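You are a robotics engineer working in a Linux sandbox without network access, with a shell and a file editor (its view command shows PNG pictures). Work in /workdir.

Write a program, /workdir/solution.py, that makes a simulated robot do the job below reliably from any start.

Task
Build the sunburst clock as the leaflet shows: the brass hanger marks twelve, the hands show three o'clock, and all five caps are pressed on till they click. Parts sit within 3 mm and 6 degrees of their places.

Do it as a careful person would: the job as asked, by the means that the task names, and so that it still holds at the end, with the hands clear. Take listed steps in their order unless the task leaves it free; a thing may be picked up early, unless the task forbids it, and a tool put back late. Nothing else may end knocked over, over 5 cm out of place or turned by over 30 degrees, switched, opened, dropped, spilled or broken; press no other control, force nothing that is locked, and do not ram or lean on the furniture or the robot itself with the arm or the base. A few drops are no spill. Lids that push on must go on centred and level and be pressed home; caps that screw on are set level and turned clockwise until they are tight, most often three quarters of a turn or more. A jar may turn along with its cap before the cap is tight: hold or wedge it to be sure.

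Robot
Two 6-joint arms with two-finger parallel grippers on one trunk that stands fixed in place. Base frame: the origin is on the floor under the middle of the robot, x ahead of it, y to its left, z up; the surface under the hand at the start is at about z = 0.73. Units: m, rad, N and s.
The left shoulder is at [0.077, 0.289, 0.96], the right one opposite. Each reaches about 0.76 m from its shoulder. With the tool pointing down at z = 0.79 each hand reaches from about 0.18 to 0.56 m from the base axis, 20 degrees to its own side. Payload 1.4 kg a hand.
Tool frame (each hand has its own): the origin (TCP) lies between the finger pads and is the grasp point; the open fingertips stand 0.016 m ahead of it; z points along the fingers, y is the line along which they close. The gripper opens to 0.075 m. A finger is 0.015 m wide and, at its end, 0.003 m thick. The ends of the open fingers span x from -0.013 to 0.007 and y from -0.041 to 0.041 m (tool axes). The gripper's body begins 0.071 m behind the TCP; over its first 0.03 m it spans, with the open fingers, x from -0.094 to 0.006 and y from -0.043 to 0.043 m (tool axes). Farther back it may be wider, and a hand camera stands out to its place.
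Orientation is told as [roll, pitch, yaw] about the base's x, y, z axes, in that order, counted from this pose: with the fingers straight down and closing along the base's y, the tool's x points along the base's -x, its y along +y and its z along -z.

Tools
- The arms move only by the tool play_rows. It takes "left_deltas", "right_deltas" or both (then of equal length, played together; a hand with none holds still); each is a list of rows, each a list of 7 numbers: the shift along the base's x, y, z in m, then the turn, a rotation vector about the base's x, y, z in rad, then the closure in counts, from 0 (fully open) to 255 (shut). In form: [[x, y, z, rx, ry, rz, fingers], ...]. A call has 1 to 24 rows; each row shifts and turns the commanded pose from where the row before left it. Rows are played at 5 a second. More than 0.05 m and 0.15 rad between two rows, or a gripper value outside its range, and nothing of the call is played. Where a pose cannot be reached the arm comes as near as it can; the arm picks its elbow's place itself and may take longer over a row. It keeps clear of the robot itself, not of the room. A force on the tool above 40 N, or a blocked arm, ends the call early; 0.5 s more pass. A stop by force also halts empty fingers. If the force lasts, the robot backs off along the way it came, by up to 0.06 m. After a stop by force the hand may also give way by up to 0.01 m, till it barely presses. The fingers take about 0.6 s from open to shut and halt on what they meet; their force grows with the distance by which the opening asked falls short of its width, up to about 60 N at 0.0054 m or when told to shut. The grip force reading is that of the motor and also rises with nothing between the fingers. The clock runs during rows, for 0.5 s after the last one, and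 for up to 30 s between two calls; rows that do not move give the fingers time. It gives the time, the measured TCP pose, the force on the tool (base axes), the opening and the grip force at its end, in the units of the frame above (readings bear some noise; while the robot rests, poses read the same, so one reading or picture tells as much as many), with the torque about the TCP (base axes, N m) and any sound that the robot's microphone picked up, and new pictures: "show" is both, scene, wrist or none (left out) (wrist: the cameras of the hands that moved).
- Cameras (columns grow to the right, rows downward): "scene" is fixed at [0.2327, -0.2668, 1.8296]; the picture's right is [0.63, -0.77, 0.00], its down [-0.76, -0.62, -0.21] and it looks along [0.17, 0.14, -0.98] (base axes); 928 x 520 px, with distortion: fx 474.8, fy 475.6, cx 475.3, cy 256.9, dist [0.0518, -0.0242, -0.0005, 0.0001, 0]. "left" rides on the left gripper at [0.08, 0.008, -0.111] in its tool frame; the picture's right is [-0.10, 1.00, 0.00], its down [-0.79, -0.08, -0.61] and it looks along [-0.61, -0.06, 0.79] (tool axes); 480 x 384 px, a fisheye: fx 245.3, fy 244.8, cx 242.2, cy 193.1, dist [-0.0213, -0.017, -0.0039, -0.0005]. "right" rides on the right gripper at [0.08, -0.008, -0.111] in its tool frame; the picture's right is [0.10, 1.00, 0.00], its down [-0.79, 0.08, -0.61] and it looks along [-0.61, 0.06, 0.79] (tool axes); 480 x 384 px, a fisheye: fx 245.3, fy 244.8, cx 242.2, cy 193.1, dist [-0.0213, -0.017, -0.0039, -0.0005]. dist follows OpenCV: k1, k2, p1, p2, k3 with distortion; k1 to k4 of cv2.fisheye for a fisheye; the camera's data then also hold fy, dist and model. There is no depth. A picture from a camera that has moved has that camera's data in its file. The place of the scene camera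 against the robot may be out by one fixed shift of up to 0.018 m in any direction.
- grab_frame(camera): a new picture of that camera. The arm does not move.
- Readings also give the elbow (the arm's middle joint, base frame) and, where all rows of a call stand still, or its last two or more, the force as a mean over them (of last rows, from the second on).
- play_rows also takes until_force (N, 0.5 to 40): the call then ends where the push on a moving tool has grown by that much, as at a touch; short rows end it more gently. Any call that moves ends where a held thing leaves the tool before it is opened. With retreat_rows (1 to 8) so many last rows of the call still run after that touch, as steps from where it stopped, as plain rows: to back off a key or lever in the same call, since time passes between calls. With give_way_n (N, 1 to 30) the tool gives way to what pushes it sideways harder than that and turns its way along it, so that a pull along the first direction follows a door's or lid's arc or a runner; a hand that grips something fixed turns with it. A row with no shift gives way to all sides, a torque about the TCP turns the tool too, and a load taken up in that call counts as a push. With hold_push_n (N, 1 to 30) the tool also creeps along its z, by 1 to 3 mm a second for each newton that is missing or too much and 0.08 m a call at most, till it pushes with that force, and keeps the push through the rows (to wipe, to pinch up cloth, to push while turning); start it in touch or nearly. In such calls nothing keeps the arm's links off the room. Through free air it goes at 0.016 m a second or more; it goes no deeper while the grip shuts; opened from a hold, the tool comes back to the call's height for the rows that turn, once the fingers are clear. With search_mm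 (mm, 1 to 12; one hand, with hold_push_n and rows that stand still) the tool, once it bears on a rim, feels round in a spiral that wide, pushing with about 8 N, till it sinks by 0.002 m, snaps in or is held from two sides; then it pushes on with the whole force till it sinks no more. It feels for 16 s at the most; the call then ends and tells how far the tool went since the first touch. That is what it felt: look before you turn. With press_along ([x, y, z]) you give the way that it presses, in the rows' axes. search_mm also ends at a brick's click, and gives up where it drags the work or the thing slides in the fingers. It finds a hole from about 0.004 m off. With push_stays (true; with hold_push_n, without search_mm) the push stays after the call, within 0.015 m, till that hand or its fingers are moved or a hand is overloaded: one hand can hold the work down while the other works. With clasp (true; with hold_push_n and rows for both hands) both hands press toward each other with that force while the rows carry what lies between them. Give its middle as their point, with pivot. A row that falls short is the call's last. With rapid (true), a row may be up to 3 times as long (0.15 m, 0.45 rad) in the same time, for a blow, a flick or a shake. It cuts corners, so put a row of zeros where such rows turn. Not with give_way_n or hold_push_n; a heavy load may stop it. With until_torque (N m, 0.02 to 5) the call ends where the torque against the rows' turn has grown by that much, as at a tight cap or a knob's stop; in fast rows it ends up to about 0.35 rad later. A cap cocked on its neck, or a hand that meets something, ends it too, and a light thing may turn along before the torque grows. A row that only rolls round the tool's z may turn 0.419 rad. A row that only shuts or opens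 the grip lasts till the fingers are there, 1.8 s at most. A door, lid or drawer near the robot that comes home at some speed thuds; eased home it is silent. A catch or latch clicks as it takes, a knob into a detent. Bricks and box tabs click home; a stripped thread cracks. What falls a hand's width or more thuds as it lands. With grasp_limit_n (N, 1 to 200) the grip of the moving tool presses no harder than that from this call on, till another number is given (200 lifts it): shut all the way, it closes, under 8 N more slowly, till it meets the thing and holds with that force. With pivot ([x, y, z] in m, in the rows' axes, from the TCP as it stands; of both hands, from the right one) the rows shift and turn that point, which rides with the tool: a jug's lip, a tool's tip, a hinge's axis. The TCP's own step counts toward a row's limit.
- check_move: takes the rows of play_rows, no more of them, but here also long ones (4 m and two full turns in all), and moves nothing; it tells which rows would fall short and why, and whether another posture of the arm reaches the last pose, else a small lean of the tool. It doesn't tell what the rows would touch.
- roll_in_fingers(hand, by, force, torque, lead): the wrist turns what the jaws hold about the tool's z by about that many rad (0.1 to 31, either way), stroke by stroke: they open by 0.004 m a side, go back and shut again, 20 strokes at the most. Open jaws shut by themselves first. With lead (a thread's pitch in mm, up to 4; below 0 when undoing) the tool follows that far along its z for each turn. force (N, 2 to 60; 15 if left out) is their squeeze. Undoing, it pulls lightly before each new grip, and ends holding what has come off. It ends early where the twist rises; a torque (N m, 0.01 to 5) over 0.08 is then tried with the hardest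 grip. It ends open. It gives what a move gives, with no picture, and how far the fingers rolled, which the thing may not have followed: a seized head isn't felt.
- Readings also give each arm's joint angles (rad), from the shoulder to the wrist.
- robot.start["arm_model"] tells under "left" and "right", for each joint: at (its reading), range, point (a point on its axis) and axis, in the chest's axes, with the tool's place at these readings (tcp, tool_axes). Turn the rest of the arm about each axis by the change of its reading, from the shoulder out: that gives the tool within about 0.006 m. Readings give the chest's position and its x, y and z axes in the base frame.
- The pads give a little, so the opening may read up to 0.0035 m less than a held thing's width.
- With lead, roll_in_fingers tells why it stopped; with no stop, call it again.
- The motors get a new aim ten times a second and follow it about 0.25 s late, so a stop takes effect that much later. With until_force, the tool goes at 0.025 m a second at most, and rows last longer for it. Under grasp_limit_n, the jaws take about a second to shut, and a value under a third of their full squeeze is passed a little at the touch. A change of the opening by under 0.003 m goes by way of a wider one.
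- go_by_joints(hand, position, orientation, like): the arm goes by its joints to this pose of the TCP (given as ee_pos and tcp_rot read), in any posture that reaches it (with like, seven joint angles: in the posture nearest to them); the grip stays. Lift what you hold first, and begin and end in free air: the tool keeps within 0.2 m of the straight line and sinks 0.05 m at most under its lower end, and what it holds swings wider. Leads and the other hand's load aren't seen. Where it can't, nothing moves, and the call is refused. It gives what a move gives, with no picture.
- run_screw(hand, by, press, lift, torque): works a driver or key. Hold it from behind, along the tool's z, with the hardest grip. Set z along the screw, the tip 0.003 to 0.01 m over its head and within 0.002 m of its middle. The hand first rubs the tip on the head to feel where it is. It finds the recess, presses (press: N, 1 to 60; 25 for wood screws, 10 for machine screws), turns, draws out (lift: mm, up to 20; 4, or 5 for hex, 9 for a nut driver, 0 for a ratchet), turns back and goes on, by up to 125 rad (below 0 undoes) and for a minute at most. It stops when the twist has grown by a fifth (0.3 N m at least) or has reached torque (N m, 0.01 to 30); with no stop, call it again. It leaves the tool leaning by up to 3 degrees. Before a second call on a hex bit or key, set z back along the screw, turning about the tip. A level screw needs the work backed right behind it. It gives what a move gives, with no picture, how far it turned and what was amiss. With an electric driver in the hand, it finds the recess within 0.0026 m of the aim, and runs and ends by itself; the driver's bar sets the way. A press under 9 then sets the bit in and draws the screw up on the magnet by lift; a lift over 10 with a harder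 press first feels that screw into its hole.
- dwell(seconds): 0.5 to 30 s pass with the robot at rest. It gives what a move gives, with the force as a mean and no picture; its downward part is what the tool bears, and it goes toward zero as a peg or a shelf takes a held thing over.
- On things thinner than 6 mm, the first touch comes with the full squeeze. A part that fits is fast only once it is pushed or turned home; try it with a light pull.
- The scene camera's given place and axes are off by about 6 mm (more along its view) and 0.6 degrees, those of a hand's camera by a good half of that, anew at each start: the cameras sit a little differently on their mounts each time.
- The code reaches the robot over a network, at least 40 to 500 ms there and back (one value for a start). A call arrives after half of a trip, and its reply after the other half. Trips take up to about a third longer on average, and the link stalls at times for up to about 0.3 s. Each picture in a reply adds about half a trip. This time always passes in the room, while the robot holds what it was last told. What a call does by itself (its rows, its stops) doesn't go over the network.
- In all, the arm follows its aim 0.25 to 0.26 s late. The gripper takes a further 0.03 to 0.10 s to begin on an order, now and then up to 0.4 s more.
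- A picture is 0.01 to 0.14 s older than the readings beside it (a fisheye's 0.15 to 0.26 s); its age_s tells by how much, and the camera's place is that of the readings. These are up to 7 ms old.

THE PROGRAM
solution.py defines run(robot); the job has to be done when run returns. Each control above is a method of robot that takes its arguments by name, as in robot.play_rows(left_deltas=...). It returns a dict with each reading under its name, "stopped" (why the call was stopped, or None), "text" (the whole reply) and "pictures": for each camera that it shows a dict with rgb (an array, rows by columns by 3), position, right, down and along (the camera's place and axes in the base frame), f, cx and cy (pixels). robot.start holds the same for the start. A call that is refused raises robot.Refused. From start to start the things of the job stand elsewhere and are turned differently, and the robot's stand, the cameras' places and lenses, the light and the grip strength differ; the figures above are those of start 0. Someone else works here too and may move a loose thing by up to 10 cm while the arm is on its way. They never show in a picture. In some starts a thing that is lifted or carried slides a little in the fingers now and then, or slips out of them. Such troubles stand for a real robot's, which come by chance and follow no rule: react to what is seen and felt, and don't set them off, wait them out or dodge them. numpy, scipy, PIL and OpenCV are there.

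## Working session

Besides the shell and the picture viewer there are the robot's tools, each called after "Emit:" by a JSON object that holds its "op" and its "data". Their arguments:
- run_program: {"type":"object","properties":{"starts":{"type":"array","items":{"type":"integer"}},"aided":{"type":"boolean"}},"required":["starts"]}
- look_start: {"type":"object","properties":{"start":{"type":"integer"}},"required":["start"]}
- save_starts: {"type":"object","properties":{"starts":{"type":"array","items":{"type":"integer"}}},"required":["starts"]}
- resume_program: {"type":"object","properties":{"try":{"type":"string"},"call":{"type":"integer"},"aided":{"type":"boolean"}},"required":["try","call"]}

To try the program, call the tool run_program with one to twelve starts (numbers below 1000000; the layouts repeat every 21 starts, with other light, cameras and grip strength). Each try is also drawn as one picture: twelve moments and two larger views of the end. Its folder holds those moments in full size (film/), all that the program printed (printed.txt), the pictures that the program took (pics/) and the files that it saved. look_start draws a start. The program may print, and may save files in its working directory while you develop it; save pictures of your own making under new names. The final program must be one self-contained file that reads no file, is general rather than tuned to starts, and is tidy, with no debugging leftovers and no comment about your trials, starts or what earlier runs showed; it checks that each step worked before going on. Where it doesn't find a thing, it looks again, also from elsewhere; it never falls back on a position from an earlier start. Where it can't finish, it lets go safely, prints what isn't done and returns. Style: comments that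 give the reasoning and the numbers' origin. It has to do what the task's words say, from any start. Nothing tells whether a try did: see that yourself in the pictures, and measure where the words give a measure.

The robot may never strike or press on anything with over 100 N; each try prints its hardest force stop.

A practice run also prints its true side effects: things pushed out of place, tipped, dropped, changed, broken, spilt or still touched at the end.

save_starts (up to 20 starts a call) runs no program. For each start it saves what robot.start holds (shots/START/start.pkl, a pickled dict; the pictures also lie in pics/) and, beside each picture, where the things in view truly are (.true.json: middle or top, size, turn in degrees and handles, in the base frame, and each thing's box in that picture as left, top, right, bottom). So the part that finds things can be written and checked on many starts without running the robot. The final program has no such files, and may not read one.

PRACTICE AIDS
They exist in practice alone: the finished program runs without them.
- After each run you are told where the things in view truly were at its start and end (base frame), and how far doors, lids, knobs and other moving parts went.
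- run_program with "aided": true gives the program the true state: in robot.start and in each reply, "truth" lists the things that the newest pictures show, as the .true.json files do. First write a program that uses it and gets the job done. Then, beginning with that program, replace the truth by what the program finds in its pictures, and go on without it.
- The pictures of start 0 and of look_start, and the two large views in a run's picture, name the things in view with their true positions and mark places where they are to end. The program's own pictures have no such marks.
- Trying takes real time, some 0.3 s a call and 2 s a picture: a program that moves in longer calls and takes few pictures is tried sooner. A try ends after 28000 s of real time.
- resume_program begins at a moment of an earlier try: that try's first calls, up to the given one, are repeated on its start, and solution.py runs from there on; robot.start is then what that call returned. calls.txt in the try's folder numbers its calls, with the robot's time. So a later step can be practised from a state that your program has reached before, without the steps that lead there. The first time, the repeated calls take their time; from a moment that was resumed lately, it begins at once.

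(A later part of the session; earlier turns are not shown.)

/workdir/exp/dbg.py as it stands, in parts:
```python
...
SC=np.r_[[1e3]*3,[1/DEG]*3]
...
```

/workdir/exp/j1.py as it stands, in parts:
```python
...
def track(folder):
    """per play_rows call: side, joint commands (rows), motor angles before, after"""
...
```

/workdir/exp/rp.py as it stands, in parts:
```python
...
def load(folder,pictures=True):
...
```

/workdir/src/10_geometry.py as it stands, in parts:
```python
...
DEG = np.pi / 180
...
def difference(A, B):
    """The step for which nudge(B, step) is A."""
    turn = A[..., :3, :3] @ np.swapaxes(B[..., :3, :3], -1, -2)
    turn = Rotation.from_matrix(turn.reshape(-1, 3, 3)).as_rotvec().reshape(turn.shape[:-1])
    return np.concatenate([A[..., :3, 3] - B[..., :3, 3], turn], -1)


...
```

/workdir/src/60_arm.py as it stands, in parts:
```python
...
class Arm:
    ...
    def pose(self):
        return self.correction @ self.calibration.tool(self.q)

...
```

```bash
cd /workdir; cat src/50_world.py; cat exp/dbg.py exp/rec.py exp/sel.py
```

```text
# ---------------------------------------------------------------- the table top as a map

CELL = 2 * MM
MAP_CORNER = np.array([0.12, -0.88])
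MAP = np.stack(np.mgrid[:380, :660], -1) * CELL + MAP_CORNER  # the middle of each cell


def cells(points):
    index = np.clip(((points[..., :2] - MAP_CORNER) / CELL + 0.5).astype(int), 0, np.array(MAP.shape[:2]) - 1)
    return index[..., 0], index[..., 1]


def window(points, margin):
    """The part of the map round some points."""
    low, high = cells(points.min(0) - margin), cells(points.max(0) + margin)
    return slice(low[0], high[0] + 1), slice(low[1], high[1] + 1)


def disc(radius):
    return cv2.getStructuringElement(cv2.MORPH_ELLIPSE, (2 * round(radius / CELL) + 1,) * 2)


def paint(heights, shape, pose):
    """Raises a map of heights to the top of a shape."""
    area = window(apply(pose, np.vstack(shape.solids)), CELL)
    top = shape.moved(pose).top(MAP[area].reshape(-1, 2))
    heights[area] = np.maximum(heights[area], top.reshape(heights[area].shape))


def resting_poses(kind, pose, heights):
    """How a part can lie near a place: on the facet of the ground's hull that is under its middle.

    Close to a step the middle may be on either side, so the facets 8 mm round it count as well.
    """
    level = shift(*pose[:2, 3]) @ rz(heading(pose))
    ground = np.c_[kind.footprint, heights[cells(apply(level, at_height(kind.footprint, 0)))]]
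    planes = ConvexHull(np.vstack([ground, np.r_[kind.middle, 0]])).equations
    planes = planes[planes[:, 2] > 0.5]
    poses = []
    for point in kind.middle + np.vstack([(0, 0), circle(min(8 * MM, kind.radius / 3), 6)]) if len(planes) else []:
        z = -(planes[:, :2] @ point + planes[:, 3]) / planes[:, 2]
        normal, along = planes[z.argmin(), :3], np.cross((0, 1, 0), planes[z.argmin(), :3])
        tilted = shift(*point, z.min())
        tilted[:3, :3] = np.c_[unit(along), np.cross(normal, unit(along)), normal]
        tilted = level @ tilted @ shift(*-point)
        if all(norm(tilted[:3, 2] - other[:3, 2]) > 3 * DEG for other in poses):
            poses.append(tilted)
    return poses


# ---------------------------------------------------------------- finding things

# Tints and their spread, as those of the kinds; shadows spread the brightness.
SURROUNDINGS = {"board": ((0, 0, -0.1), (0.035, 0.03, 0.3)), "table": ((0.17, -0.19, 0.08), (0.03, 0.035, 0.2)),
                "base": ((0.24, -0.30, 0), (0.04, 0.05, 0.3)), "paper": ((0.06, -0.03, 0.2), (0.035, 0.04, 0.2)),
                "gleam": ((0.2, -0.75, 0.1), (0.05, 0.12, 0.25))}


def likeness(colours):
    """For colours relative to the board's, the probability of each kind's tint and of each of the surroundings."""
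    level = np.log(np.maximum(colours, 0) + 0.03).astype(np.float32)
    tint = np.stack([level[..., 0] - level[..., 1], level[..., 2] - level[..., 1], level[..., 1] - 0.03])
    density = {}
    for name, (mean, sigma) in {**SURROUNDINGS, **{kind: kind.tint for kind in KINDS if kind is not MINUTE_HAND}}.items():
        distance = sum(((part - m) / s) ** 2 for part, m, s in zip(tint, mean, sigma))
        density[name] = (1 + distance / 6) ** -4.5 * float(1e-4 / np.prod(sigma))
    total = sum(density.values()) + 2e-4
    density[MINUTE_HAND] = density[HOUR_HAND]
    density[CAP] = density[CAP] + density.pop("gleam")
    return {name: value / total for name, value in density.items()}


def mosaic(views, heights):
    """The colours on a surface as seen from above, each cell mostly from the view that is nearest and steepest."""
    colours, total = np.zeros(MAP.shape[:2] + (3,), np.float32), np.full(MAP.shape[:2], 1e-9, np.float32)
    for view in views:
        area = window(view.pose[None, :3, 3], 0.42)
        points = np.dstack([MAP[area], heights[area]])
        sight, pixels = view.pose[:3, 3] - points, view.project(points)
        steepness = sight[..., 2] / norm(sight)
        weight = view.shows(pixels) * (steepness > 0.45) * steepness ** 8 / norm(sight) ** 4
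        colours[area] += weight[..., None] * view.colours(pixels) / view.white
        total[area] += weight
    return colours / total[..., None], total > 1e-6


def match_outline(kind, share, allowed, least=0.27):
    """Level poses at which a map of a kind's likeness is high inside the kind's outline and low just outside."""
    hints = (cv2.blur(share, (3, 3) if kind.radius < 0.02 else (5, 5)) > least) & allowed
    count, labels = cv2.connectedComponents(cv2.dilate(hints.astype(np.uint8), disc(8 * MM)))
    half = int(kind.radius / CELL) + 5
    turns = [0.0] if kind.is_round else np.arange(0, 360, 10) * DEG
    templates = []
    for turn in turns:
        inside = np.zeros((2 * half + 1,) * 2, np.float32)
        inside[tuple(((kind.footprint - kind.middle) @ rz(turn)[:2, :2].T / CELL + half).round().astype(int).T)] = 1
        ring = cv2.dilate(inside, disc(8 * MM)) - cv2.dilate(inside, disc(2 * MM))
        templates.append(inside / inside.sum() - ring / ring.sum())
    found = []
    for label in range(1, count):
        blob = labels == label
        if (hints & blob).sum() * CELL ** 2 < 0.2 * len(kind.footprint) * (1.5 * MM) ** 2:
            continue
        area = window(MAP[blob], kind.radius / 2)
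        scores = np.array([cv2.filter2D(share[area], -1, template, borderType=cv2.BORDER_REPLICATE)
                           for template in templates]) * (blob & allowed)[area]
        while scores.max() > least:
            turn, i, j = np.unravel_index(scores.argmax(), scores.shape)
            found.append((scores.max(), shift(*MAP[area][i, j]) @ rz(turns[turn]) @ shift(*-kind.middle)))
            scores[:, norm(MAP[area] - MAP[area][i, j]) < max(0.55 * kind.radius, 11 * MM)] = 0
    return found


def outline_of(mask, smallest):
    """The convex hull of the largest patch of a mask, once everything thinner than `smallest` is gone."""
    opened = cv2.morphologyEx(mask.astype(np.uint8), cv2.MORPH_OPEN, disc(smallest / 2))
    count, labels, sizes, _ = cv2.connectedComponentsWithStats(cv2.dilate(opened, disc(smallest)))
    hull = np.zeros(mask.shape, np.uint8)
    if count > 1:
        patch = (labels == 1 + sizes[1:, cv2.CC_STAT_AREA].argmax()) * opened
        cv2.fillConvexPoly(hull, cv2.convexHull(cv2.findNonZero(patch)), 1)
    return hull > 0


# The upturned cap's model has faint inner edges, so it scores lower where it is right; a lying one is rare.
POSTURE_BONUS = {CAP: 0.13, UPTURNED_CAP: 0.19, LYING_CAP: 0.0}


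class Part:
    def __init__(self, kind, pose, quality=1.0):
        self.kind, self.pose, self.quality = kind, pose, quality
        self.fitted, self.moves, self.tried = False, 0, []

    @property
    def middle(self):
        return apply(self.pose, np.r_[self.kind.middle, self.kind.height / 2])

    def overlap(self, other):
        """The share of this part's volume that another part claims too."""
        inner = apply(inverse(other.pose) @ self.pose, self.kind.tops[::3] * (1, 1, 0.5))
        return ((other.kind.shape.top(inner[:, :2]) > inner[:, 2]) & (inner[:, 2] > -MM)).mean()


class World:
    """What is known of the table top: the fixed things as a map of heights, and the parts."""

    def __init__(self, board):
        self.board = self.clock = board
        self.parts = []
        local = apply(inverse(board), at_height(MAP.reshape(-1, 2), 0)).reshape(MAP.shape[:2] + (3,))
        self.board_depth, self.base_distance = board_depth(local), norm(local[..., :2])
        self.ground = np.where(self.board_depth > 0, BOARD_TOP, TABLE)
        for radius, height in ((BASE_RADIUS, RIM_TOP), (101.1 * MM, FLOOR)):
            self.ground[self.base_distance < radius] = BOARD_TOP + height
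        self.fixed, self.in_play = self.ground.copy(), np.ones(MAP.shape[:2], bool)
        self.landmarks = board_shape() + base_shape()

    def white(self, views):
        """The board's colour as one camera sees it; all tints are relative to it."""
        colours, seen = mosaic(views, self.ground)
        return np.median(colours[seen & (self.board_depth > 0.01) & (self.base_distance > 0.14)], 0)

    def learn_surroundings(self, views):
        """Finds the table's outline, the leaflet, the cloth, and the hanger that marks twelve."""
        colours, seen = mosaic(views, self.ground)
        share = {name: value * seen for name, value in likeness(colours).items()}
        table = outline_of((share["table"] + share[MAPLE] > 0.5) | (self.board_depth > 0), 0.03)
        leaflet = outline_of((share["paper"] > 0.7) & (MAP[..., 0] > self.board[0, 3] + 0.2), 0.012)
        # The cloth has the colour of brass, but is wider than any cap.
        yellow = cv2.morphologyEx((share[CAP] > 0.4).astype(np.uint8), cv2.MORPH_CLOSE, disc(2 * MM))
        cloth = cv2.morphologyEx(cv2.morphologyEx(yellow, cv2.MORPH_OPEN, disc(10 * MM)), cv2.MORPH_CLOSE, disc(0.04)) > 0
        # The leaflet leans back by 32 degrees from its foot; 1.8 is a little steeper. Cleats ring the base.
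        self.fixed += np.minimum(1.8 * CELL * np.cumsum(leaflet, 0), 0.26) + 0.01 * leaflet + 0.03 * cloth
        self.fixed[(self.base_distance > BASE_RADIUS) & (self.base_distance < 0.128)] = BOARD_TOP + 0.011
        turns = np.arange(360) * DEG
        spots = at_height(circle(4 * MM, 8) + (0.122, 0), 0)
        brass = [share[CAP][cells(apply(self.board @ rz(turn), spots))].sum() for turn in turns]
        turn = turns[np.convolve(np.tile(brass, 3), np.hanning(13), "same")[360:720].argmax()]
        # The hanger tells the hour, and the pins tell the angle.
        pins, prior = pins_shape(), spread([0.7 * MM] * 3, [0.1 * DEG] * 2, 3 * DEG)
        fits = [fit_edges(view, pins, self.board @ rz(turn), prior, [(self.landmarks, self.board)]) for view in views]
        best = sorted(fits, key=lambda fit: -fit.support * fit.count)[:5]
        self.clock = self.board @ rz(turn + np.median([heading(inverse(self.board @ rz(turn)) @ fit.pose) for fit in best]))
        self.landmarks += pins.moved(inverse(self.board) @ self.clock)
        for thing in [base_shape()] + [prism(circle(2.5 * MM, 8), FLOOR, SHORT_PIN if hour % 3 else TALL_PIN)
                                       .moved(hour_frame(hour) @ shift(PIN_CIRCLE)) for hour in range(12)]:
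            paint(self.fixed, thing, self.clock)
        hanger = norm(MAP - apply(self.clock, np.array([0.123, 0, 0]))[:2]) < 0.016
        self.in_play = table & ~leaflet & ~cloth & ~hanger & (self.board_depth > -0.3)

    def heights(self, without=()):
        heights = self.fixed.copy()
        for part in self.parts:
            if part not in without:
                paint(heights, part.kind.shape, part.pose)
        return heights

    def blockers(self, point, without=()):
        """What may hide something at a point."""
        return [(part.kind.shape, part.pose) for part in self.parts if part not in without
                and norm(part.middle - point) < 0.14] + [(self.landmarks, self.board)]

    def clearest(self, views, kind, pose):
        """The views, the best for seeing a part first."""
        def worth(view):
            outline = apply(pose, at_height(kind.footprint[::7], kind.height))
            sight = view.pose[:3, 3] - pose[:3, 3]
            return view.shows(view.project(outline)).mean() ** 3 * sight[2] / norm(sight) ** 3
        return sorted(views, key=worth, reverse=True)

    def locate(self, kind, pose, view, sigma, without=()):
        """The part of a kind that lies near a pose, with a quality from 0 to 1: its edges' support, if its tint is right."""
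        ground = self.ground if self.base_distance[cells(pose[:3, 3])] > 0.16 else self.heights(without)
        blockers = self.blockers(pose[:3, 3], without)
        for sigma in (sigma, 1.5 * MM):
            prior = spread([sigma] * 2, 1.2 * MM, [1.5 * DEG] * 2, 1e-4 if kind.is_round else sigma / kind.radius)
            poses = resting_poses(kind, pose, ground)
            poses += [shift(z=BLOCK) @ lying for lying in poses if kind in HANDS]
            fit = max((fit_edges(view, kind.shape, lying, prior, blockers) for lying in poses),
                      key=lambda fit: fit.support, default=Fit(pose, prior, 0.0, 0))
            pose = fit.pose
        return Part(kind, pose, fit.support * min(1.0, (self.tinted(kind, pose, view) or 0) / 0.5))

    def relocate(self, part, view):
        """A known part as a close view shows it. Its place is searched more widely, and a cap is tried in every posture."""
        centre = shift(*part.middle[:2], part.pose[2, 3])
        found = [self.locate(part.kind, part.pose, view, 2.5 * MM, [part])]
        if 0.15 < found[0].quality < 0.62:
            found += [self.locate(part.kind, shift(*step) @ part.pose, view, 2.5 * MM, [part]) for step in circle(5 * MM, 5)]
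        best = max(found, key=lambda seen: seen.quality)
        if part.kind.upright is CAP and best.quality > 0.4:
            centre[:2, 3] = best.middle[:2]
            others = [(kind, turn) for kind in CAP.postures for turn in ([0] if kind.is_round else np.arange(8) * np.pi / 4)]
            found = [self.locate(kind, centre @ rz(turn), view, 1.5 * MM, [part]) for kind, turn in others]
            trace("   postures", best.middle * 1e3, np.array([best.quality * 100] + [seen.quality * 100 for seen in found]))  #DBG
            best = max([best] + found, key=lambda seen: seen.quality + max(POSTURE_BONUS[seen.kind], 0.2 * (seen.kind is part.kind is LYING_CAP)))
        return best

    def forget_moved(self, view, blockers):
        """Drops the loose parts whose places are plainly empty in a view."""
        eye = view.pose[:3, 3]
        for part in [part for part in self.parts if not part.fitted]:
            sight = eye - part.middle
            if norm(sight) < 0.3 and sight[2] > 0.6 * norm(sight) and part.kind.upright is not CAP:
                share = self.tinted(part.kind, part.pose, view, 0.9)
                hidden = any(shape.hides(apply(inverse(place), eye), apply(inverse(place), part.middle[None]))[0]
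                             for shape, place in blockers + self.blockers(part.middle, [part]))
                if share is not None and share < 0.15 and not hidden:
                    trace("   gone", part.kind.name, part.middle * 1e3)  #DBG
                    self.parts.remove(part)

    def tinted(self, kind, pose, view, least=0.4):
        """The share of a part's top that has the right tint, or None if too little of it is in the picture."""
        pixels = view.project(apply(pose, kind.tops[::3]))
        shown = view.shows(pixels)
        if shown.mean() < least:
            return None
        share = likeness(view.colours(pixels[shown]) / view.white)
        # In bright light maple is as pale as table or paper.
        return (share[kind.upright] + (share["table"] + share["paper"]) * (kind is MAPLE)).mean()

    def missing(self, kind):
        return kind.count - sum(part.kind.upright is kind for part in self.parts)

    def search(self, views, least):
        """Adds the parts that aren't known yet, as far as these views show them with the least quality."""
        surface = self.ground.copy()
        for part in self.parts:
            if part.fitted:
                paint(surface, part.kind.shape, part.pose)
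        colours, seen = mosaic(views, surface + 0.01)
        share = likeness(colours)
        # Maple is told from the table by being brighter than its surroundings.
        brighter = cv2.morphologyEx(np.log(np.maximum(colours[..., 2], 0.03)), cv2.MORPH_TOPHAT, disc(24 * MM))
        share[MAPLE] = (share[MAPLE] + share["table"] + share["paper"]) * np.clip(brighter / 0.25 - 0.2, 0, 1)
        # Highlights and reflections eat into a cap's brass.
        share[CAP] = np.maximum(share[CAP], 0.7 * cv2.dilate(share[CAP], disc(2 * MM)))
        found = []
        for kind in filter(self.missing, KINDS):
            taken = np.zeros(surface.shape)
            for part in self.parts:
                if part.kind.tint is kind.tint:
                    paint(taken, part.kind.shape, part.pose)
            open_ground = seen & self.in_play & (cv2.dilate(taken, disc(2 * MM)) == 0)
            matches = match_outline(kind, share[kind].astype(np.float32), open_ground)
            for _, pose in sorted(matches, key=lambda match: -match[0])[:self.missing(kind) + 4]:
                trace("   match", kind.name, pose[:2, 3] * 1e3, _)  #DBG
                pose[2, 3] = surface[cells(pose[:3, 3])]
                parts = [self.relocate(Part(kind, pose), view) for view in self.clearest(views, kind, pose)[:2]]
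                parts[0].quality = np.mean([part.quality for part in parts])
                found.append(parts[0])
        for part in sorted(found, key=lambda part: -part.quality):
            clash = max((max(part.overlap(other), other.overlap(part)) for other in self.parts
                         if norm(other.middle - part.middle) < 0.1), default=0)
            trace("   found", part.kind.name, part.middle * 1e3, round(part.quality, 2), round(clash, 2))  #DBG
            if part.quality > least and clash < 0.3 and self.missing(part.kind.upright):
                self.parts.append(part)


# ---- development only
import os,sys
np.set_printoptions(precision=1,suppress=True,linewidth=200)
LOGF=open('log.txt','w') if '_start' in os.getcwd() else None
STATE={}
SC=np.r_[[1e3]*3,[1/DEG]*3]
def trace(*a):
    r=STATE.get('robot')
    if LOGF or STATE.get('loud'): print(*(['%d|%d'%(r.calls,r.clock)] if r else []),*[round(float(x),2) if isinstance(x,(float,np.floating)) else x for x in a],file=LOGF or sys.stdout,flush=True)
def snap(view,name,items=(),point=None,half=100,sc=3):
    if not LOGF: return
    im=cv2.resize(np.ascontiguousarray(view.rgb[:,:,::-1]),None,fx=sc,fy=sc,interpolation=cv2.INTER_CUBIC)
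    for sh,T,bl in items:
        for u in view.outline(sh,T,bl)[1]: cv2.circle(im,tuple(np.round(((u+.5)*sc-.5)*8).astype(int).tolist()),6,(0,255,0),-1,cv2.LINE_AA,3)
    u=np.clip((view.project(np.array(point))*sc).astype(int),half*sc,[im.shape[1]-half*sc,im.shape[0]-half*sc]); h=half*sc
    os.makedirs('s',exist_ok=True); cv2.imwrite('s/%04d_%s.jpg'%(STATE['robot'].calls,name),im[u[1]-h:u[1]+h,u[0]-h:u[0]+h])


# ---- development only: records every call and reply so that a run can be replayed offline
class Recorder:
    def __init__(self, robot):
        import pickle
        self._robot, self._file, self._dump = robot, open('log.pkl', 'wb'), pickle.dump
        self.Refused, self.start = robot.Refused, robot.start
        self.truth = robot.start.get('truth'); self.calls = 0; self.clock = 0
        self._save('start', {}, robot.start)

    def _save(self, name, kw, reply):
        if isinstance(reply, dict):
            reply = dict(reply)
            reply['pictures'] = {k: dict(p, rgb=int(p['rgb'].sum())) for k, p in (reply.get('pictures') or {}).items()}
        self._dump((name, kw, reply), self._file); self._file.flush()

    def __getattr__(self, name):
        def call(**kw):
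            self.calls += 1
            try:
                reply = getattr(self._robot, name)(**kw)
            except self.Refused as e:
                self._save(name, kw, str(e)); raise
            self._save(name, kw, reply)
            self.truth = reply.get('truth') or self.truth; self.clock = reply.get('clock', self.clock)
            return reply
        return call


_run = run


def run(robot):
    import time
    cv2.setNumThreads(1)
    try:
        STATE['robot']=Recorder(robot); _run(STATE['robot'])
    finally:
        print('cpu %.0f' % time.process_time())


# ---- development only: a part of the job, chosen by the start's number
_steps = leaflet_steps
def leaflet_steps(clock):
    s = _steps(clock); n = int(os.getcwd().split('start')[-1]) if '_start' in os.getcwd() else 0
    if n == 24: return [(s[0][0], s[0][1][:2]), (s[3][0], s[3][1][:2])] + s[4:]
    if n == 45: return [(k, g[:m]) for (k, g), m in zip(s[:3], (3, 2, 2))]
    if n == 66: return s[4:]
    return s
```

```bash
cd /workdir; awk -F'|' '$1>=752 && $1<=790' runs/017_start45/log.txt | cut -c1-170 | grep -v "found\|match"; cat exp/j1.py
```

```text
752|1198       miss [-4.9 -7.3 -9.9]
753|1200       miss [-3.7 -5.4 -6. ]
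755|1205    gripped 0.0 [ -7.9 -11.3 -11.6]
755|1205 TROUBLE the fingers missed the maple wedge
758|1208     look 0.75 72 [ 0.1 -1.2 -0.1 -0.2  0.  -0. ]
758|1208 PICK maple wedge [390.7  50.8 744.6] right cost 1.45 direct fine lean 22.0 turn 0.0 w 37.0 51.0
761|1213     look 0.84 43 [-1.3  0.2  0.1  0.1  0.2  0.1]
761|1213    seen maple wedge 0.79 [-1.5 -0.3  0.4 -0.4 -2.6  0.7]
761|1213       miss [-0.7 -5.8 -5.6]
762|1215       miss [-0.8 -5.2 -1.3]
763|1217       miss [ 0.9 -3.3 -4.9]
764|1218       miss [-1.5 -3.8 -3.2]
765|1220       miss [-1.6 -2.3 -3.3]
766|1222       miss [-4.5 -5.2 -6.5]
767|1224       miss [-5.5 -6.3 -6.4]
769|1229    gripped 0.0 [ -8.8  -9.4 -10.9]
769|1229 TROUBLE the fingers missed the maple wedge
772|1232     look 0.83 51 [-0.4 -0.8 -0.4 -0.   0.2  0. ]
772|1232 PICK maple wedge [389.   50.7 745.3] right cost 2.46 direct fine lean 0.0 turn 0.0 w 43.0 57.0
775|1236     look 0.81 35 [-0.4 -0.6 -0.4 -0.1  0.1 -0. ]
775|1236    seen maple wedge 0.7 [-0.3 -1.  -0.9 -1.4  4.2 -0.1]
775|1236       miss [-0.4 -3.  -3.6]
776|1238       miss [-2.  -5.5 -1.9]
777|1240       miss [-4.7 -5.9 -6.8]
778|1242       miss [-3.3 -5.1 -3.3]
779|1244       miss [-3.6 -5.  -4.8]
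780|1246       miss [0.3 0.2 3.3]
781|1247       miss [-2.1 -3.  -0.2]
783|1253    gripped 0.0 [ -7.8 -10.4  -8.3]
783|1253 TROUBLE the fingers missed the maple wedge
786|1256     look 0.76 62 [ 0.1 -1.2 -0.6 -0.2  0.  -0. ]
786|1256 PICK maple wedge [389.1  49.8 744.3] right cost 2.73 direct fine lean 28.0 turn 0.0 w 37.0 51.0
789|1261     look 0.86 42 [-1.1  0.3  0.4  0.1  0.2  0. ]
789|1261    seen maple wedge 0.74 [ 0.6  1.8  0.8  1.3 -4.  -0.7]
789|1261       miss [ 0.5 -4.3 -5.5]
790|1263       miss [-2.7 -2.9 -2.2]
from dv import *
def track(folder):
    """per play_rows call: side, joint commands (rows), motor angles before, after"""
    L=rp.load('/workdir/runs/'+folder,False); st=L[0][2]; ch={s:Chain(st,s) for s in('left','right')}
    cmd={s:None for s in ch}; last=st; out=[]
    for i,(n,k,r) in enumerate(L[1:],1):
        if isinstance(r,str) or 'right_ee_pos' not in r: continue
        if n=='go_by_joints':
            o=k['orientation']; cmd[k['hand']]=shift(*k['position'])@rz(o[2])@ry(o[1])@rx(o[0])@DOWN
        elif n=='play_rows':
            for s in ch:
                if s+'_deltas' in k:
                    if r['stopped'] or 'out of reach' in r['text']: cmd[s]=None
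                    if cmd[s] is None: continue
                    C=[cmd[s]]
                    for row in k[s+'_deltas']: C.append(nudge(C[-1],np.array(row[:6])))
                    cmd[s]=C[-1]
                    out.append(dict(i=i,side=s,C=ch[s].joints(np.array(C))/DEG,a=ch[s].joints(reading(last,s))/DEG,b=ch[s].joints(reading(r,s))/DEG,r=r,k=k,dt=r['clock']-last['clock']))
        last=r
    return out,ch
if __name__=='__main__':
    T,ch=track(sys.argv[1]); lo,hi=map(int,sys.argv[2:4])
    for t in T:
        if lo<=t['i']<=hi: print(t['i'],len(t['C'])-1,'dcmd',t['C'][-1]-t['C'][0],'moved',t['b']-t['a'],'lead',t['C'][-1]-t['b'])
    print([t['b'] for t in T if t['i']==hi])
```

```bash
cd /workdir/exp; cat dv.py | head -20; OMP_NUM_THREADS=1 python3 - <<'E'
from j1 import *
np.set_printoptions(precision=2,suppress=True,linewidth=200)
T,ch=track('017_start45')
for t in T:
    if 759<=t['i']<=783: print(t['i'],len(t['C'])-1,'q',t['b'],'lead',t['C'][-1]-t['b'],t['r']['right_ft_force'], t['r']['text'][:0])
L=rp.load('/workdir/runs/017_start45',False)
print(L[767][2]['text'][:900])
print(ch['right'].low/DEG,ch['right'].high/DEG)
E
```

```text
import sys,os; sys.path[:0]=['/workdir','/workdir/exp']
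from solution import *
import rp,pickle,time
np.set_printoptions(precision=2,suppress=True,linewidth=190)
def reading(d,side):
    r=d[side+'_tcp_rot']; return shift(*d[side+'_ee_pos'])@rz(r[2])@ry(r[1])@rx(r[0])@DOWN
def campose(p):
    u,_,vt=np.linalg.svd(np.array([p['right'],p['down'],p['along']],float).T); T=shift(*p['position']); T[:3,:3]=u@vt; return T
def draw(view,items,sc=3,mask=True,blockers=(),gamma=1):
    im=cv2.resize(np.ascontiguousarray(view.rgb[:,:,::-1]),None,fx=sc,fy=sc,interpolation=cv2.INTER_CUBIC)
    if gamma!=1: im=(255*(im/255.)**gamma).astype(np.uint8)
    if mask:
        m=cv2.resize(view.free.astype(np.uint8),None,fx=sc,fy=sc,interpolation=cv2.INTER_NEAREST)
        im[m!=cv2.erode(m,np.ones((3,3)))]=(255,0,255)
    for sh,T in items:
        for u in view.outline(sh,T,blockers)[1]: cv2.circle(im,tuple(np.round(((u+.5)*sc-.5)*8).astype(int).tolist()),7,(0,255,0),-1,cv2.LINE_AA,3)
    return im
def crop(im,view,point,half,sc):
    u=(view.project(np.array(point))*sc).astype(int); im=cv2.copyMakeBorder(im,half,half,half,half,0); u=np.clip(u,0,[im.shape[1]-2*half,im.shape[0]-2*half])
    return im[u[1]:u[1]+2*half,u[0]:u[0]+2*half].copy()
759 10 q [ 44.95  54.24  57.63  60.72 -25.43 -72.36] lead [-0.35 -0.08  2.62 -1.53 -0.48 -0.46] [0.6, 0.9, 1.4] 
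760 1 q [ 44.96  54.32  57.63  60.71 -25.45 -72.37] lead [-0.37 -0.15  2.62 -1.51 -0.47 -0.44] [1.1, 1.8, 1.4] 
762 5 q [ 45.99  52.69  61.54  56.49 -23.34 -72.38] lead [-0.07 -1.75  2.56 -1.33  0.42 -0.72] [4.7, 4.9, -1.1] 
763 5 q [ 45.66  52.82  60.41  58.74 -23.34 -73.02] lead [-0.7  -0.34  2.22 -1.28  0.06 -0.61] [-5.8, -3.2, 0.4] 
764 5 q [ 45.61  52.8   62.17  55.61 -22.98 -71.95] lead [-0.85 -1.45  2.53 -1.56  0.15 -0.41] [4.4, 4.7, -1.9] 
765 5 q [ 45.69  52.87  61.94  56.23 -22.64 -72.44] lead [-0.41 -0.28  2.01 -1.03  0.45 -0.87] [-2.9, -3.4, 0.9] 
766 5 q [ 45.75  52.99  60.94  56.67 -22.65 -72.67] lead [-0.39 -0.33  3.19 -1.85  0.1  -0.74] [0.8, 1.0, 1.6] 
767 5 q [ 45.86  52.96  61.02  56.2  -22.67 -72.72] lead [-0.44 -0.18  2.85 -1.39  0.1  -0.21] [-0.2, 0.3, 1.7] 
768 2 q [ 45.66  53.    60.48  56.5  -22.61 -72.62] lead [-0.22 -0.25  1.22 -0.98 -0.   -0.32] [-7.9, -5.9, 0.8] 
769 2 q [ 45.73  52.92  59.94  56.71 -22.62 -72.65] lead [-0.29 -0.17  1.76 -1.19  0.01 -0.29] [0.7, 0.7, 1.2] 
770 1 q [ 45.74  52.91  59.98  56.68 -22.62 -72.64] lead [-0.3  -0.16  1.72 -1.15  0.01 -0.3 ] [0.0, -0.1, 0.6] 
771 6 q [ 45.78  51.2   54.96  63.08 -22.48 -72.69] lead [-0.4  -2.5   2.37 -0.86 -0.1  -0.29] [-1.4, -1.2, -3.0] 
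773 9 q [ 52.95  59.29  48.17  69.46  -2.34 -66.4 ] lead [-0.02 -0.31  3.05 -1.81  0.39 -0.11] [-1.2, -1.3, 2.3] 
774 1 q [ 52.98  59.68  48.24  69.47  -2.24 -66.39] lead [-0.05 -0.71  2.98 -1.82  0.29 -0.11] [-3.1, -3.9, 1.2] 
776 5 q [ 51.86  64.22  39.63  76.22  -4.57 -67.33] lead [-0.44 -0.41  2.34 -0.85 -0.27 -0.63] [-5.4, -6.9, 0.2] 
777 5 q [ 52.08  65.01  37.05  78.33  -3.83 -67.27] lead [-0.32 -1.    3.91 -1.65  0.22 -0.17] [-1.5, -1.4, 0.7] 
778 6 q [ 51.88  65.15  39.31  75.72  -4.17 -67.3 ] lead [-0.58 -2.2   4.12 -2.25 -0.6  -0.86] [4.0, 5.3, -0.7] 
779 5 q [ 52.06  65.99  37.32  77.51  -3.95 -67.21] lead [-0.27 -1.05  3.85 -1.79  0.26 -0.2 ] [1.7, 2.4, 1.6] 
780 5 q [ 52.01  65.7   39.86  76.01  -4.   -67.53] lead [-0.05 -2.93  4.27 -2.89  0.03 -0.5 ] [1.6, 3.1, -1.0] 
781 5 q [ 52.1   65.13  40.03  75.35  -4.   -67.38] lead [-0.19 -2.53  3.93 -2.4  -0.02 -0.23] [5.1, 6.9, -1.8] 
782 2 q [ 52.11  65.11  38.33  75.86  -4.06 -67.42] lead [-0.18 -0.58  2.47 -1.27  0.02 -0.08] [-5.2, -8.3, -0.2] 
783 2 q [ 52.14  65.3   37.65  76.14  -3.97 -67.43] lead [-0.21 -0.78  3.15 -1.56 -0.06 -0.06] [1.3, 0.9, 0.3] 
clock: 1224.2
left_ee_pos: [0.287, 0.4522, 0.9335]
left_tcp_rot: [-0.004, 0.051, 0.599]
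left_ft_force: [2.1, 1.4, -0.5]
left_torque: [0.01, -0.01, -0.01]
left_width: 0.0523
left_grasp_force: 0.0
left_joint angles: [-0.593, 0.234, 0.0, 1.759, 1.199, 1.567, 0.005]
left_elbow: [0.127, 0.3451, 1.217]
right_ee_pos: [0.3831, 0.0694, 0.7742]
right_tcp_rot: [-0.055, -0.426, 2.116]
right_ft_force: [-0.2, 0.3, 1.7]
right_torque: [-0.02, 0.05, 0.0]
right_width: 0.051
right_grasp_force: 0.2
right_joint angles: [0.801, 0.925, 0.0, 1.306, 0.74, 1.176, -1.267]
right_elbow: [0.2211, -0.134, 1.1189]
right joints allow a turn about the tool's z of: [3.491, -0.698]
chest position: [0.0001, 0.0001, 0.96]
chest axes: [[1.0, 0.0, 0.0], [0.0, 1.0, 0.0], [0.0, 0.0, 1.0]]
[-114.59  -88.01    0.    -74.24  -88.   -118.  ] [114.59 117.99 161.25 101.76  88.   118.  ]
```

```bash
cd /workdir/exp; OMP_NUM_THREADS=1 python3 - <<'E'
from j1 import *
np.set_printoptions(precision=1,suppress=True,linewidth=200)
T,ch=track('017_start45')
c=ch['right']
for t in T:
    if (715<=t['i']<=760 or 822<=t['i']<=845) and t['side']=='right':
        d=difference(c.pose(t['C'][-1]*DEG),c.pose(t['b']*DEG))*SC
        tx=[l for l in t['r']['text'].split('\n') if not l.startswith(('left','right','clock','chest'))]
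        print(t['i'],len(t['C'])-1,'q',t['b'][:3],'lead',t['C'][-1]-t['b'],d[:3],tx)
E
cat tx.py
```

```text
732 24 q [39.1 50.  57.5] lead [-0.6 -0.1  2.1 -1.3 -0.7 -1.3] [-2.5 -6.3 -8.6] []
733 8 q [50.5 56.6 53.1] lead [-0.3 -0.3  2.5 -2.2 -0.1 -0.5] [-1.1 -4.3 -8. ] []
734 1 q [50.5 56.7 52.9] lead [-0.2 -0.4  2.6 -1.7 -0.1 -0.5] [-2.9 -6.3 -7.8] []
736 5 q [50.2 57.7 52.8] lead [-0.4  0.   2.8 -1.9 -0.3 -0.7] [ -2.8  -8.2 -11.7] []
737 5 q [50.5 57.9 51.5] lead [-0.3 -0.3  2.6 -1.4  0.2 -0.5] [-2.5 -7.8 -8.4] []
738 5 q [50.6 57.8 52.5] lead [-0.1 -1.8  3.5 -2.  -0.4 -0.6] [-3.5 -4.1  0.1] []
739 5 q [50.6 58.  51.4] lead [-0.  -0.4  2.9 -1.   0.1 -0.1] [-6.7 -9.  -8.8] []
740 2 q [50.6 58.4 49.5] lead [-0.1 -0.6  2.5 -1.1 -0.2 -0.1] [-4.2 -6.2 -5.8] []
741 2 q [50.6 58.5 49.3] lead [-0.1 -0.7  2.7 -1.3 -0.1 -0.2] [-4.2 -6.5 -5.9] []
742 1 q [50.6 58.5 49.3] lead [-0.1 -0.7  2.7 -1.2 -0.1 -0.3] [-4.1 -6.5 -5.8] []
743 6 q [50.5 57.  43.5] lead [-0.2 -2.4  2.5 -1.2 -0.1 -0.3] [ 0.4 -2.   9.2] []
745 8 q [54.9 64.3 39.9] lead [ 0.1 -0.6  3.5 -2.2  0.3  0.1] [-4.4 -6.3 -9.5] []
746 1 q [55.  64.2 40.1] lead [ 0.1 -0.4  3.2 -1.9  0.3  0.1] [-4.5 -6.7 -9.5] []
748 5 q [54.2 65.1 38. ] lead [-0.4 -0.9  3.7 -1.8 -0.4 -0.5] [-2.8 -8.6 -7.8] []
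749 5 q [54.3 66.8 36.3] lead [-0.2 -1.6  4.1 -2.3  0.2 -0.1] [-1.6 -6.6 -3.2] []
750 4 q [54.1 66.7 37. ] lead [-0.5 -2.4  4.9 -3.1 -0.5 -0.6] [-0.3 -6.  -1.5] []
751 5 q [54.2 66.5 38.7] lead [-0.2 -2.2  3.5 -2.2  0.2 -0.1] [ 0.6 -3.1  3.6] []
752 5 q [54.3 66.7 35.6] lead [-0.1 -0.4  2.7 -1.3  0.   0.2] [-3.5 -6.7 -7.6] []
753 5 q [54.3 65.9 38. ] lead [-0.1 -2.   4.6 -2.8 -0.1 -0.6] [-2.5 -5.2 -2.8] []
754 2 q [54.4 65.8 36. ] lead [-0.2 -0.4  2.9 -1.4 -0.1 -0.2] [-3.6 -7.1 -9. ] []
755 2 q [54.4 66.5 35.4] lead [-0.2 -1.   3.4 -1.8 -0.1 -0.2] [-2.9 -6.  -5.7] []
756 1 q [54.4 66.6 35. ] lead [-0.2 -1.2  3.9 -2.2 -0.1 -0.2] [-3.2 -6.4 -6.6] []
757 6 q [54.2 65.4 26.6] lead [-0.2 -2.4  4.9 -2.5 -0.1 -0.3] [-1.4 -5.3 -0.7] []
759 10 q [44.9 54.2 57.6] lead [-0.4 -0.1  2.6 -1.5 -0.5 -0.5] [ -4.8  -7.1 -10. ] []
760 1 q [45.  54.3 57.6] lead [-0.4 -0.2  2.6 -1.5 -0.5 -0.4] [-4.6 -7.1 -9.4] []
822 5 q [54.  68.6 33. ] lead [-0.4 -2.5  5.1 -2.9 -0.1 -0.2] [-1.  -6.4 -0.5] []
823 5 q [53.9 69.4 30.6] lead [-0.2 -1.2  4.8 -2.1 -0.1  0. ] [ -5.4 -10.3  -9.8] []
824 2 q [53.9 69.8 28.8] lead [-0.2 -0.8  2.6 -1.5 -0.  -0.2] [-0.4 -4.  -3.7] []
825 2 q [53.9 70.5 27.1] lead [-0.2 -1.5  4.2 -2.3 -0.  -0.2] [-1.9 -5.9 -5.1] []
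826 1 q [53.9 70.6 26.9] lead [-0.2 -1.6  4.4 -2.4 -0.  -0.2] [-2.1 -6.  -5.1] []
827 6 q [53.6 71.1 13.9] lead [-0.3 -3.5  8.1 -3.6 -0.  -0.4] [-3.1 -8.5 -4.8] []
834 24 q [-31.6  48.7  68.1] lead [-0.1  0.5  0.4 -0.6 -0.1  0.1] [-1.8  0.4 -5.6] []
835 1 q [-31.5  48.7  68.2] lead [-0.2  0.6  0.3 -0.5 -0.2 -0. ] [-2.  -0.  -5.6] []
837 11 q [-31.8  52.3  61.3] lead [-0.1  1.   0.4 -0.5  0.2 -0.3] [-3.5  0.3 -8.6] []
838 1 q [-31.8  52.7  61.2] lead [-0.1  0.6  0.5 -0.7  0.2 -0.3] [-2.4 -0.2 -6.1] []
840 5 q [-31.8  52.7  62. ] lead [-0.1 -0.   0.4 -0.4  0.3 -0.4] [-1.5 -1.  -1.5] []
841 4 q [-32.1  53.9  61.4] lead [-0.3  0.5 -0.1 -0.7 -0.4 -0.3] [ 0.6 -1.7 -4.1] []
842 2 q [-32.   53.9  61.5] lead [ 0.1  0.  -0.1 -0.   0.1 -0. ] [0.9 0.2 0.2] []
843 2 q [-32.   53.9  61.4] lead [ 0.1  0.  -0.  -0.1  0.1 -0. ] [ 0.9  0.5 -0. ] []
844 5 q [-31.7  52.   61.1] lead [ 0.1 -0.8 -1.1  0.8  0.   0.2] [ 5.4 -2.3 10.2] []
import rp,sys,re,collections
L=rp.load('/workdir/runs/'+sys.argv[1],False); C=collections.OrderedDict()
for i,(n,k,r) in enumerate(L[1:],1):
    t=r if isinstance(r,str) else r['text']
    for l in t.split('\n'):
        if re.match(r'(clock|left_|right_|chest|truth)',l) or 'allow a turn' in l: continue
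        C.setdefault(re.sub(r'-?[\d.]+','#',l)[:200],[]).append((i,l,isinstance(r,dict) and bool(r.get('stopped'))))
for k,v in C.items(): print(len(v),[x[0] for x in v[:8]],v[0][2],v[0][1][:300])
```

```bash
cd /workdir/exp; OMP_NUM_THREADS=1 python3 - <<'E'
from j1 import *
L=rp.load('/workdir/runs/017_start45',False)
for i in range(700,734):
    n,k,r=L[i]
    if n=='grab_frame': continue
    tx=[l for l in r['text'].split('\n') if not l.startswith(('left','right','clock','chest'))]
    print(i,n,[ (a,len(b)) if isinstance(b,list) else (a,b) for a,b in k.items()][:2],r.get('right_ee_pos'),tx, r['stopped'])
E
python3 tx.py 017_start45 | cut -c1-420
```

```text
700 play_rows [('right_deltas', 5)] [0.4265, -0.2559, 0.7924] [] None
701 play_rows [('right_deltas', 5)] [0.4266, -0.253, 0.7924] [] None
702 play_rows [('right_deltas', 5)] [0.4266, -0.2535, 0.7923] [] None
703 play_rows [('right_deltas', 5)] [0.427, -0.2544, 0.793] [] None
704 play_rows [('right_deltas', 5)] [0.4268, -0.254, 0.7931] [] None
706 play_rows [('right_deltas', 5)] [0.4269, -0.2542, 0.7893] [] None
707 play_rows [('right_deltas', 2)] [0.4267, -0.2539, 0.7901] [] None
708 play_rows [('right_deltas', 1)] [0.4267, -0.2544, 0.79] [] None
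709 play_rows [('right_deltas', 6)] [0.4305, -0.2524, 0.8204] [] None
711 play_rows [('right_deltas', 21)] [0.2914, -0.4664, 0.934] [] None
712 play_rows [('left_deltas', 15)] [0.2911, -0.4664, 0.934] [] None
713 play_rows [('left_deltas', 1)] [0.2911, -0.4664, 0.934] [] None
715 play_rows [('left_deltas', 5)] [0.291, -0.4664, 0.934] [] None
716 play_rows [('left_deltas', 4)] [0.2909, -0.4664, 0.934] [] None
717 play_rows [('left_deltas', 5)] [0.291, -0.4663, 0.9339] [] None
718 play_rows [('left_deltas', 5)] [0.2909, -0.4663, 0.9339] [] None
719 play_rows [('left_deltas', 5)] [0.2909, -0.4663, 0.9339] [] None
720 play_rows [('left_deltas', 2)] [0.2908, -0.4663, 0.9339] [] None
721 play_rows [('left_deltas', 2), ('grasp_limit_n', 20)] [0.2907, -0.4663, 0.9339] [] None
722 play_rows [('left_deltas', 5)] [0.2907, -0.4662, 0.9339] [] None
724 play_rows [('left_deltas', 18)] [0.2905, -0.4662, 0.9339] [] None
726 play_rows [('left_deltas', 6)] [0.2902, -0.4663, 0.9336] [] None
727 play_rows [('left_deltas', 5)] [0.2902, -0.4663, 0.9336] [] None
728 play_rows [('left_deltas', 2)] [0.2901, -0.4663, 0.9336] [] None
729 play_rows [('left_deltas', 1)] [0.2901, -0.4663, 0.9336] [] None
730 play_rows [('left_deltas', 6)] [0.2901, -0.4663, 0.9336] [] None
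731 play_rows [('left_deltas', 16)] [0.2899, -0.4663, 0.9336] [] None
732 play_rows [('right_deltas', 24)] [0.4308, -0.0201, 0.8088] [] None
733 play_rows [('right_deltas', 8)] [0.3773, 0.06, 0.7757] [] None
233 [5, 7, 9, 11, 13, 15, 17, 19] False taken
2 [128, 846] True stopped in row 1 (right hand): the held thing left the tool; the commanded pose is now the measured one
1 [829] False right hand out of reach, approached as far as the arm can: row 3 (row 3: the arm can't take that pose from this posture; short by 0.006 m and 0.017 rad)
2 [909, 910] True stops so far: 1, the hardest at 40 N
2 [909, 910] True stopped in row 2 (right hand): the force on the tool passed its limit at 40 N (the readings are from after the stop); the commanded pose is now the measured one
```

```bash
cd /workdir/exp; OMP_NUM_THREADS=1 python3 - <<'E'
from j1 import *
np.set_printoptions(precision=1,suppress=True,linewidth=200)
import glob
for run in ['017_start45','017_start24','017_start66']:
    T,ch=track(run)
    print(run)
    prev=None
    for k,t in enumerate(T):
        if k and t['side']!=T[k-1]['side']:
            s=t['side']; c=ch[s]
            before=[u for u in T[:k] if u['side']==s]
            if not before: continue
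            u=before[-1]
            d=difference(c.pose(u['C'][-1]*DEG),c.pose(t['a']*DEG))*SC
            after=[u for u in T[k:k+25] if u['side']==s]
            prior=before[-25:]
            f=lambda U: np.mean([difference(c.pose(v['C'][-1]*DEG),c.pose(v['b']*DEG))*SC for v in U],0)
            print(t['i'],s,'parked lead',d,'mean before',f(prior),'mean after',f(after),len(after))
E
```

```text
017_start45
31 left parked lead [ 0.8  1.5  1.1  0.2 -0.5 -0.2] mean before [-0.5  1.7  1.3  0.2 -0.5 -0. ] mean after [ 1.5 -0.7  0.3 -0.2 -0.4  0.2] 9
48 right parked lead [-3.8 -0.9  0.6 -0.4  0.2 -0.1] mean before [ 0.1  0.6 -0.2 -0.1 -0.1 -0. ] mean after [ 0.1 -0.4 -0.6 -0.1 -0.1 -0. ] 25
712 left parked lead [-0.1 -0.7 -1.3 -0.4  0.2 -0.2] mean before [ 1.3 -0.5  0.4 -0.2 -0.4  0.2] mean after [-0.3 -1.  -1.6 -0.   0.2 -0.3] 17
732 right parked lead [-3.2 -3.4 -0.3  0.5 -0.2 -0.5] mean before [ 0.4 -5.5 -1.  -0.  -0.4 -0. ] mean after [-2.9 -6.2 -5.6 -0.3  0.3  0.1] 25
017_start24
31 left parked lead [ 0.4  0.6  1.7  0.2 -0.7 -0.3] mean before [-0.7  0.4  1.6  0.1 -0.8 -0.3] mean after [ 0.6 -0.7  2.2 -0.2 -0.4  0.1] 9
48 right parked lead [-4.4  1.2  4.  -0.3  0.3  0.2] mean before [-0.2  0.7 -0.5 -0.1 -0.1  0.1] mean after [-0.6  0.2 -0.4 -0.1 -0.   0.1] 25
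200 left parked lead [-2.2  0.1  0.  -0.1  0.2 -0.1] mean before [ 0.5 -0.6  2.1 -0.2 -0.4  0.1] mean after [-2.4  0.5 -1.4  0.2  0.3 -0. ] 25
234 right parked lead [-2.1  0.8  1.2  0.   0.1 -0.3] mean before [-7.7 -3.1 -9.  -0.8  1.5 -0.1] mean after [-1.9  3.  -8.9  0.3  0.6  0.4] 25
017_start66
31 left parked lead [ 0.8 -1.1  1.5  0.  -0.5 -0.4] mean before [-0.4 -1.1  1.4 -0.  -0.5 -0.3] mean after [ 1.4 -1.   1.6 -0.1 -0.5  0.2] 9
48 right parked lead [-3.9  0.1  1.9 -0.1  0.4  0.2] mean before [-0.3  0.6 -0.1 -0.2 -0.   0. ] mean after [-1.5  0.5 -2.7  0.   0.2  0.1] 25
755 left parked lead [-0.1 -0.5  0.4 -0.1  0.2  0. ] mean before [ 1.2 -1.   1.6 -0.1 -0.5  0.2] mean after [-5.3  0.6 -9.1  0.8  1.2 -0.2] 16
774 right parked lead [-3.1  0.2  1.7 -0.1  0.1 -0.3] mean before [-0.5  8.2  5.8  1.1  0.1  0.2] mean after [ -2.8  -0.2 -11.2  -0.1   0.7   0. ] 18
786 left parked lead [-2.6 -0.3  3.4  0.3  0.6  0.6] mean before [-2.9  0.  -5.2  0.4  0.6 -0. ] mean after [-0.3 -0.2  1.5  0.   0.3 -0. ] 4
792 right parked lead [-2.8  1.   1.7  0.1 -0.1 -0.8] mean before [-1.9  4.7 -4.9  0.5  0.5  0.1] mean after [-1.  -1.  -3.9 -0.2  0.2  0.1] 9
```

```bash
cd /workdir/exp; python3 -c "import matplotlib; print(matplotlib.__version__)"; OMP_NUM_THREADS=1 python3 - <<'E'
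from j1 import *
np.set_printoptions(precision=1,suppress=True,linewidth=200)
for run in ['017_start45','017_start24','017_start66']:
    T,ch=track(run); c=ch['right']
    T=[t for t in T if t['side']=='right']
    D=np.array([difference(c.pose(t['C'][-1]*DEG),c.pose(t['b']*DEG))*SC for t in T])
    L=rp.load('/workdir/runs/'+run,False)
    print(run,'resync at',[i for i,(n,k,r) in enumerate(L) if n=='go_by_joints' and k['hand']=='right'])
    for k in range(0,len(T),40): print(T[k]['i'],np.median(D[k:k+40],0))
E
```

```text
017_start45 resync at [1, 131, 832, 850]
4 [-0.2  0.1 -0.3 -0.1  0.   0. ]
81 [-0.7  0.1 -0.9  0.2  0.2 -0.2]
136 [-0.4 -0.5  0.6 -0.1  0.1  0. ]
191 [ 0.3  0.4  1.6  0.1 -0.1 -0. ]
250 [-0.3 -2.   1.1 -0.  -0.1 -0. ]
300 [ 0.2 -1.  -0.2 -0.1  0.   0.1]
358 [ 1.1 -2.2  0.8 -0.1 -0.3  0. ]
415 [-0.6 -2.9 -0.4  0.  -0.  -0. ]
468 [-0.3 -2.1  0.3  0.  -0.1  0.2]
524 [ 0.6 -3.5 -0.   0.  -0.5  0.1]
578 [-0.6 -4.4 -1.1  0.1  0.1 -0. ]
632 [-0.4 -4.8 -0.7  0.  -0.3  0.1]
686 [-1.1 -6.1 -3.1 -0.1  0.   0. ]
756 [-2.4 -6.9 -6.5 -0.4  0.2  0. ]
804 [-1.4 -4.3 -5.  -0.2  0.2 -0. ]
863 [-0.  -0.3 -1.   0.   0.2  0. ]
017_start24 resync at [1, 193, 290]
4 [-0.4  0.3 -0.2 -0.1  0.   0.1]
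82 [-1.3  0.9 -0.5  0.   0.1  0.1]
132 [-1.9  0.1 -3.2  0.1  0.2  0.1]
182 [-2.5  1.  -7.7  0.1  0.5  0.3]
273 [-1.3  0.3 -2.1 -0.   0.3  0.1]
332 [-2.1 -0.7 -2.4 -0.3  0.2 -0.1]
386 [-2.2 -0.1 -1.6 -0.2  0.3 -0.1]
441 [-1.7 -0.6 -1.4 -0.1  0.3 -0.2]
017_start66 resync at [1, 479, 746, 803, 808, 813, 818, 823, 828]
4 [-1.5  0.5 -1.6 -0.   0.2  0.1]
81 [ 0.8 -0.4 -0.2 -0.1 -0.2 -0.1]
132 [ 0.6 -0.3  2.  -0.  -0.2  0. ]
187 [-1.5  0.4 -0.1  0.5  0.1  0.1]
239 [-3.1  7.9  8.2  1.8  0.1  0.5]
290 [-4.9  8.9 12.1  2.   0.2  0.5]
342 [-0.9 10.2 11.1  1.9 -0.8  0.5]
393 [-6.1 10.   9.8  2.   0.2  0.7]
444 [-6.   6.2  8.3  1.2  0.6  0.3]
502 [-0.7 11.3 11.6  1.8 -0.3  0.6]
554 [-1.3 12.3 15.   2.3 -0.4  0.5]
605 [ 1.3 12.3 11.8  1.9 -0.3  0.4]
656 [-1.3 12.9 11.6  2.1  0.2  0.5]
708 [-0.5 10.3 10.   1.4  0.2  0.3]
785 [-2.4 -0.5 -3.1  0.1  0.2  0. ]Traceback (most recent call last):
  File "<string>", line 1, in <module>
    import matplotlib; print(matplotlib.__version__)
    ^^^^^^^^^^^^^^^^^
ModuleNotFoundError: No module named 'matplotlib'
```

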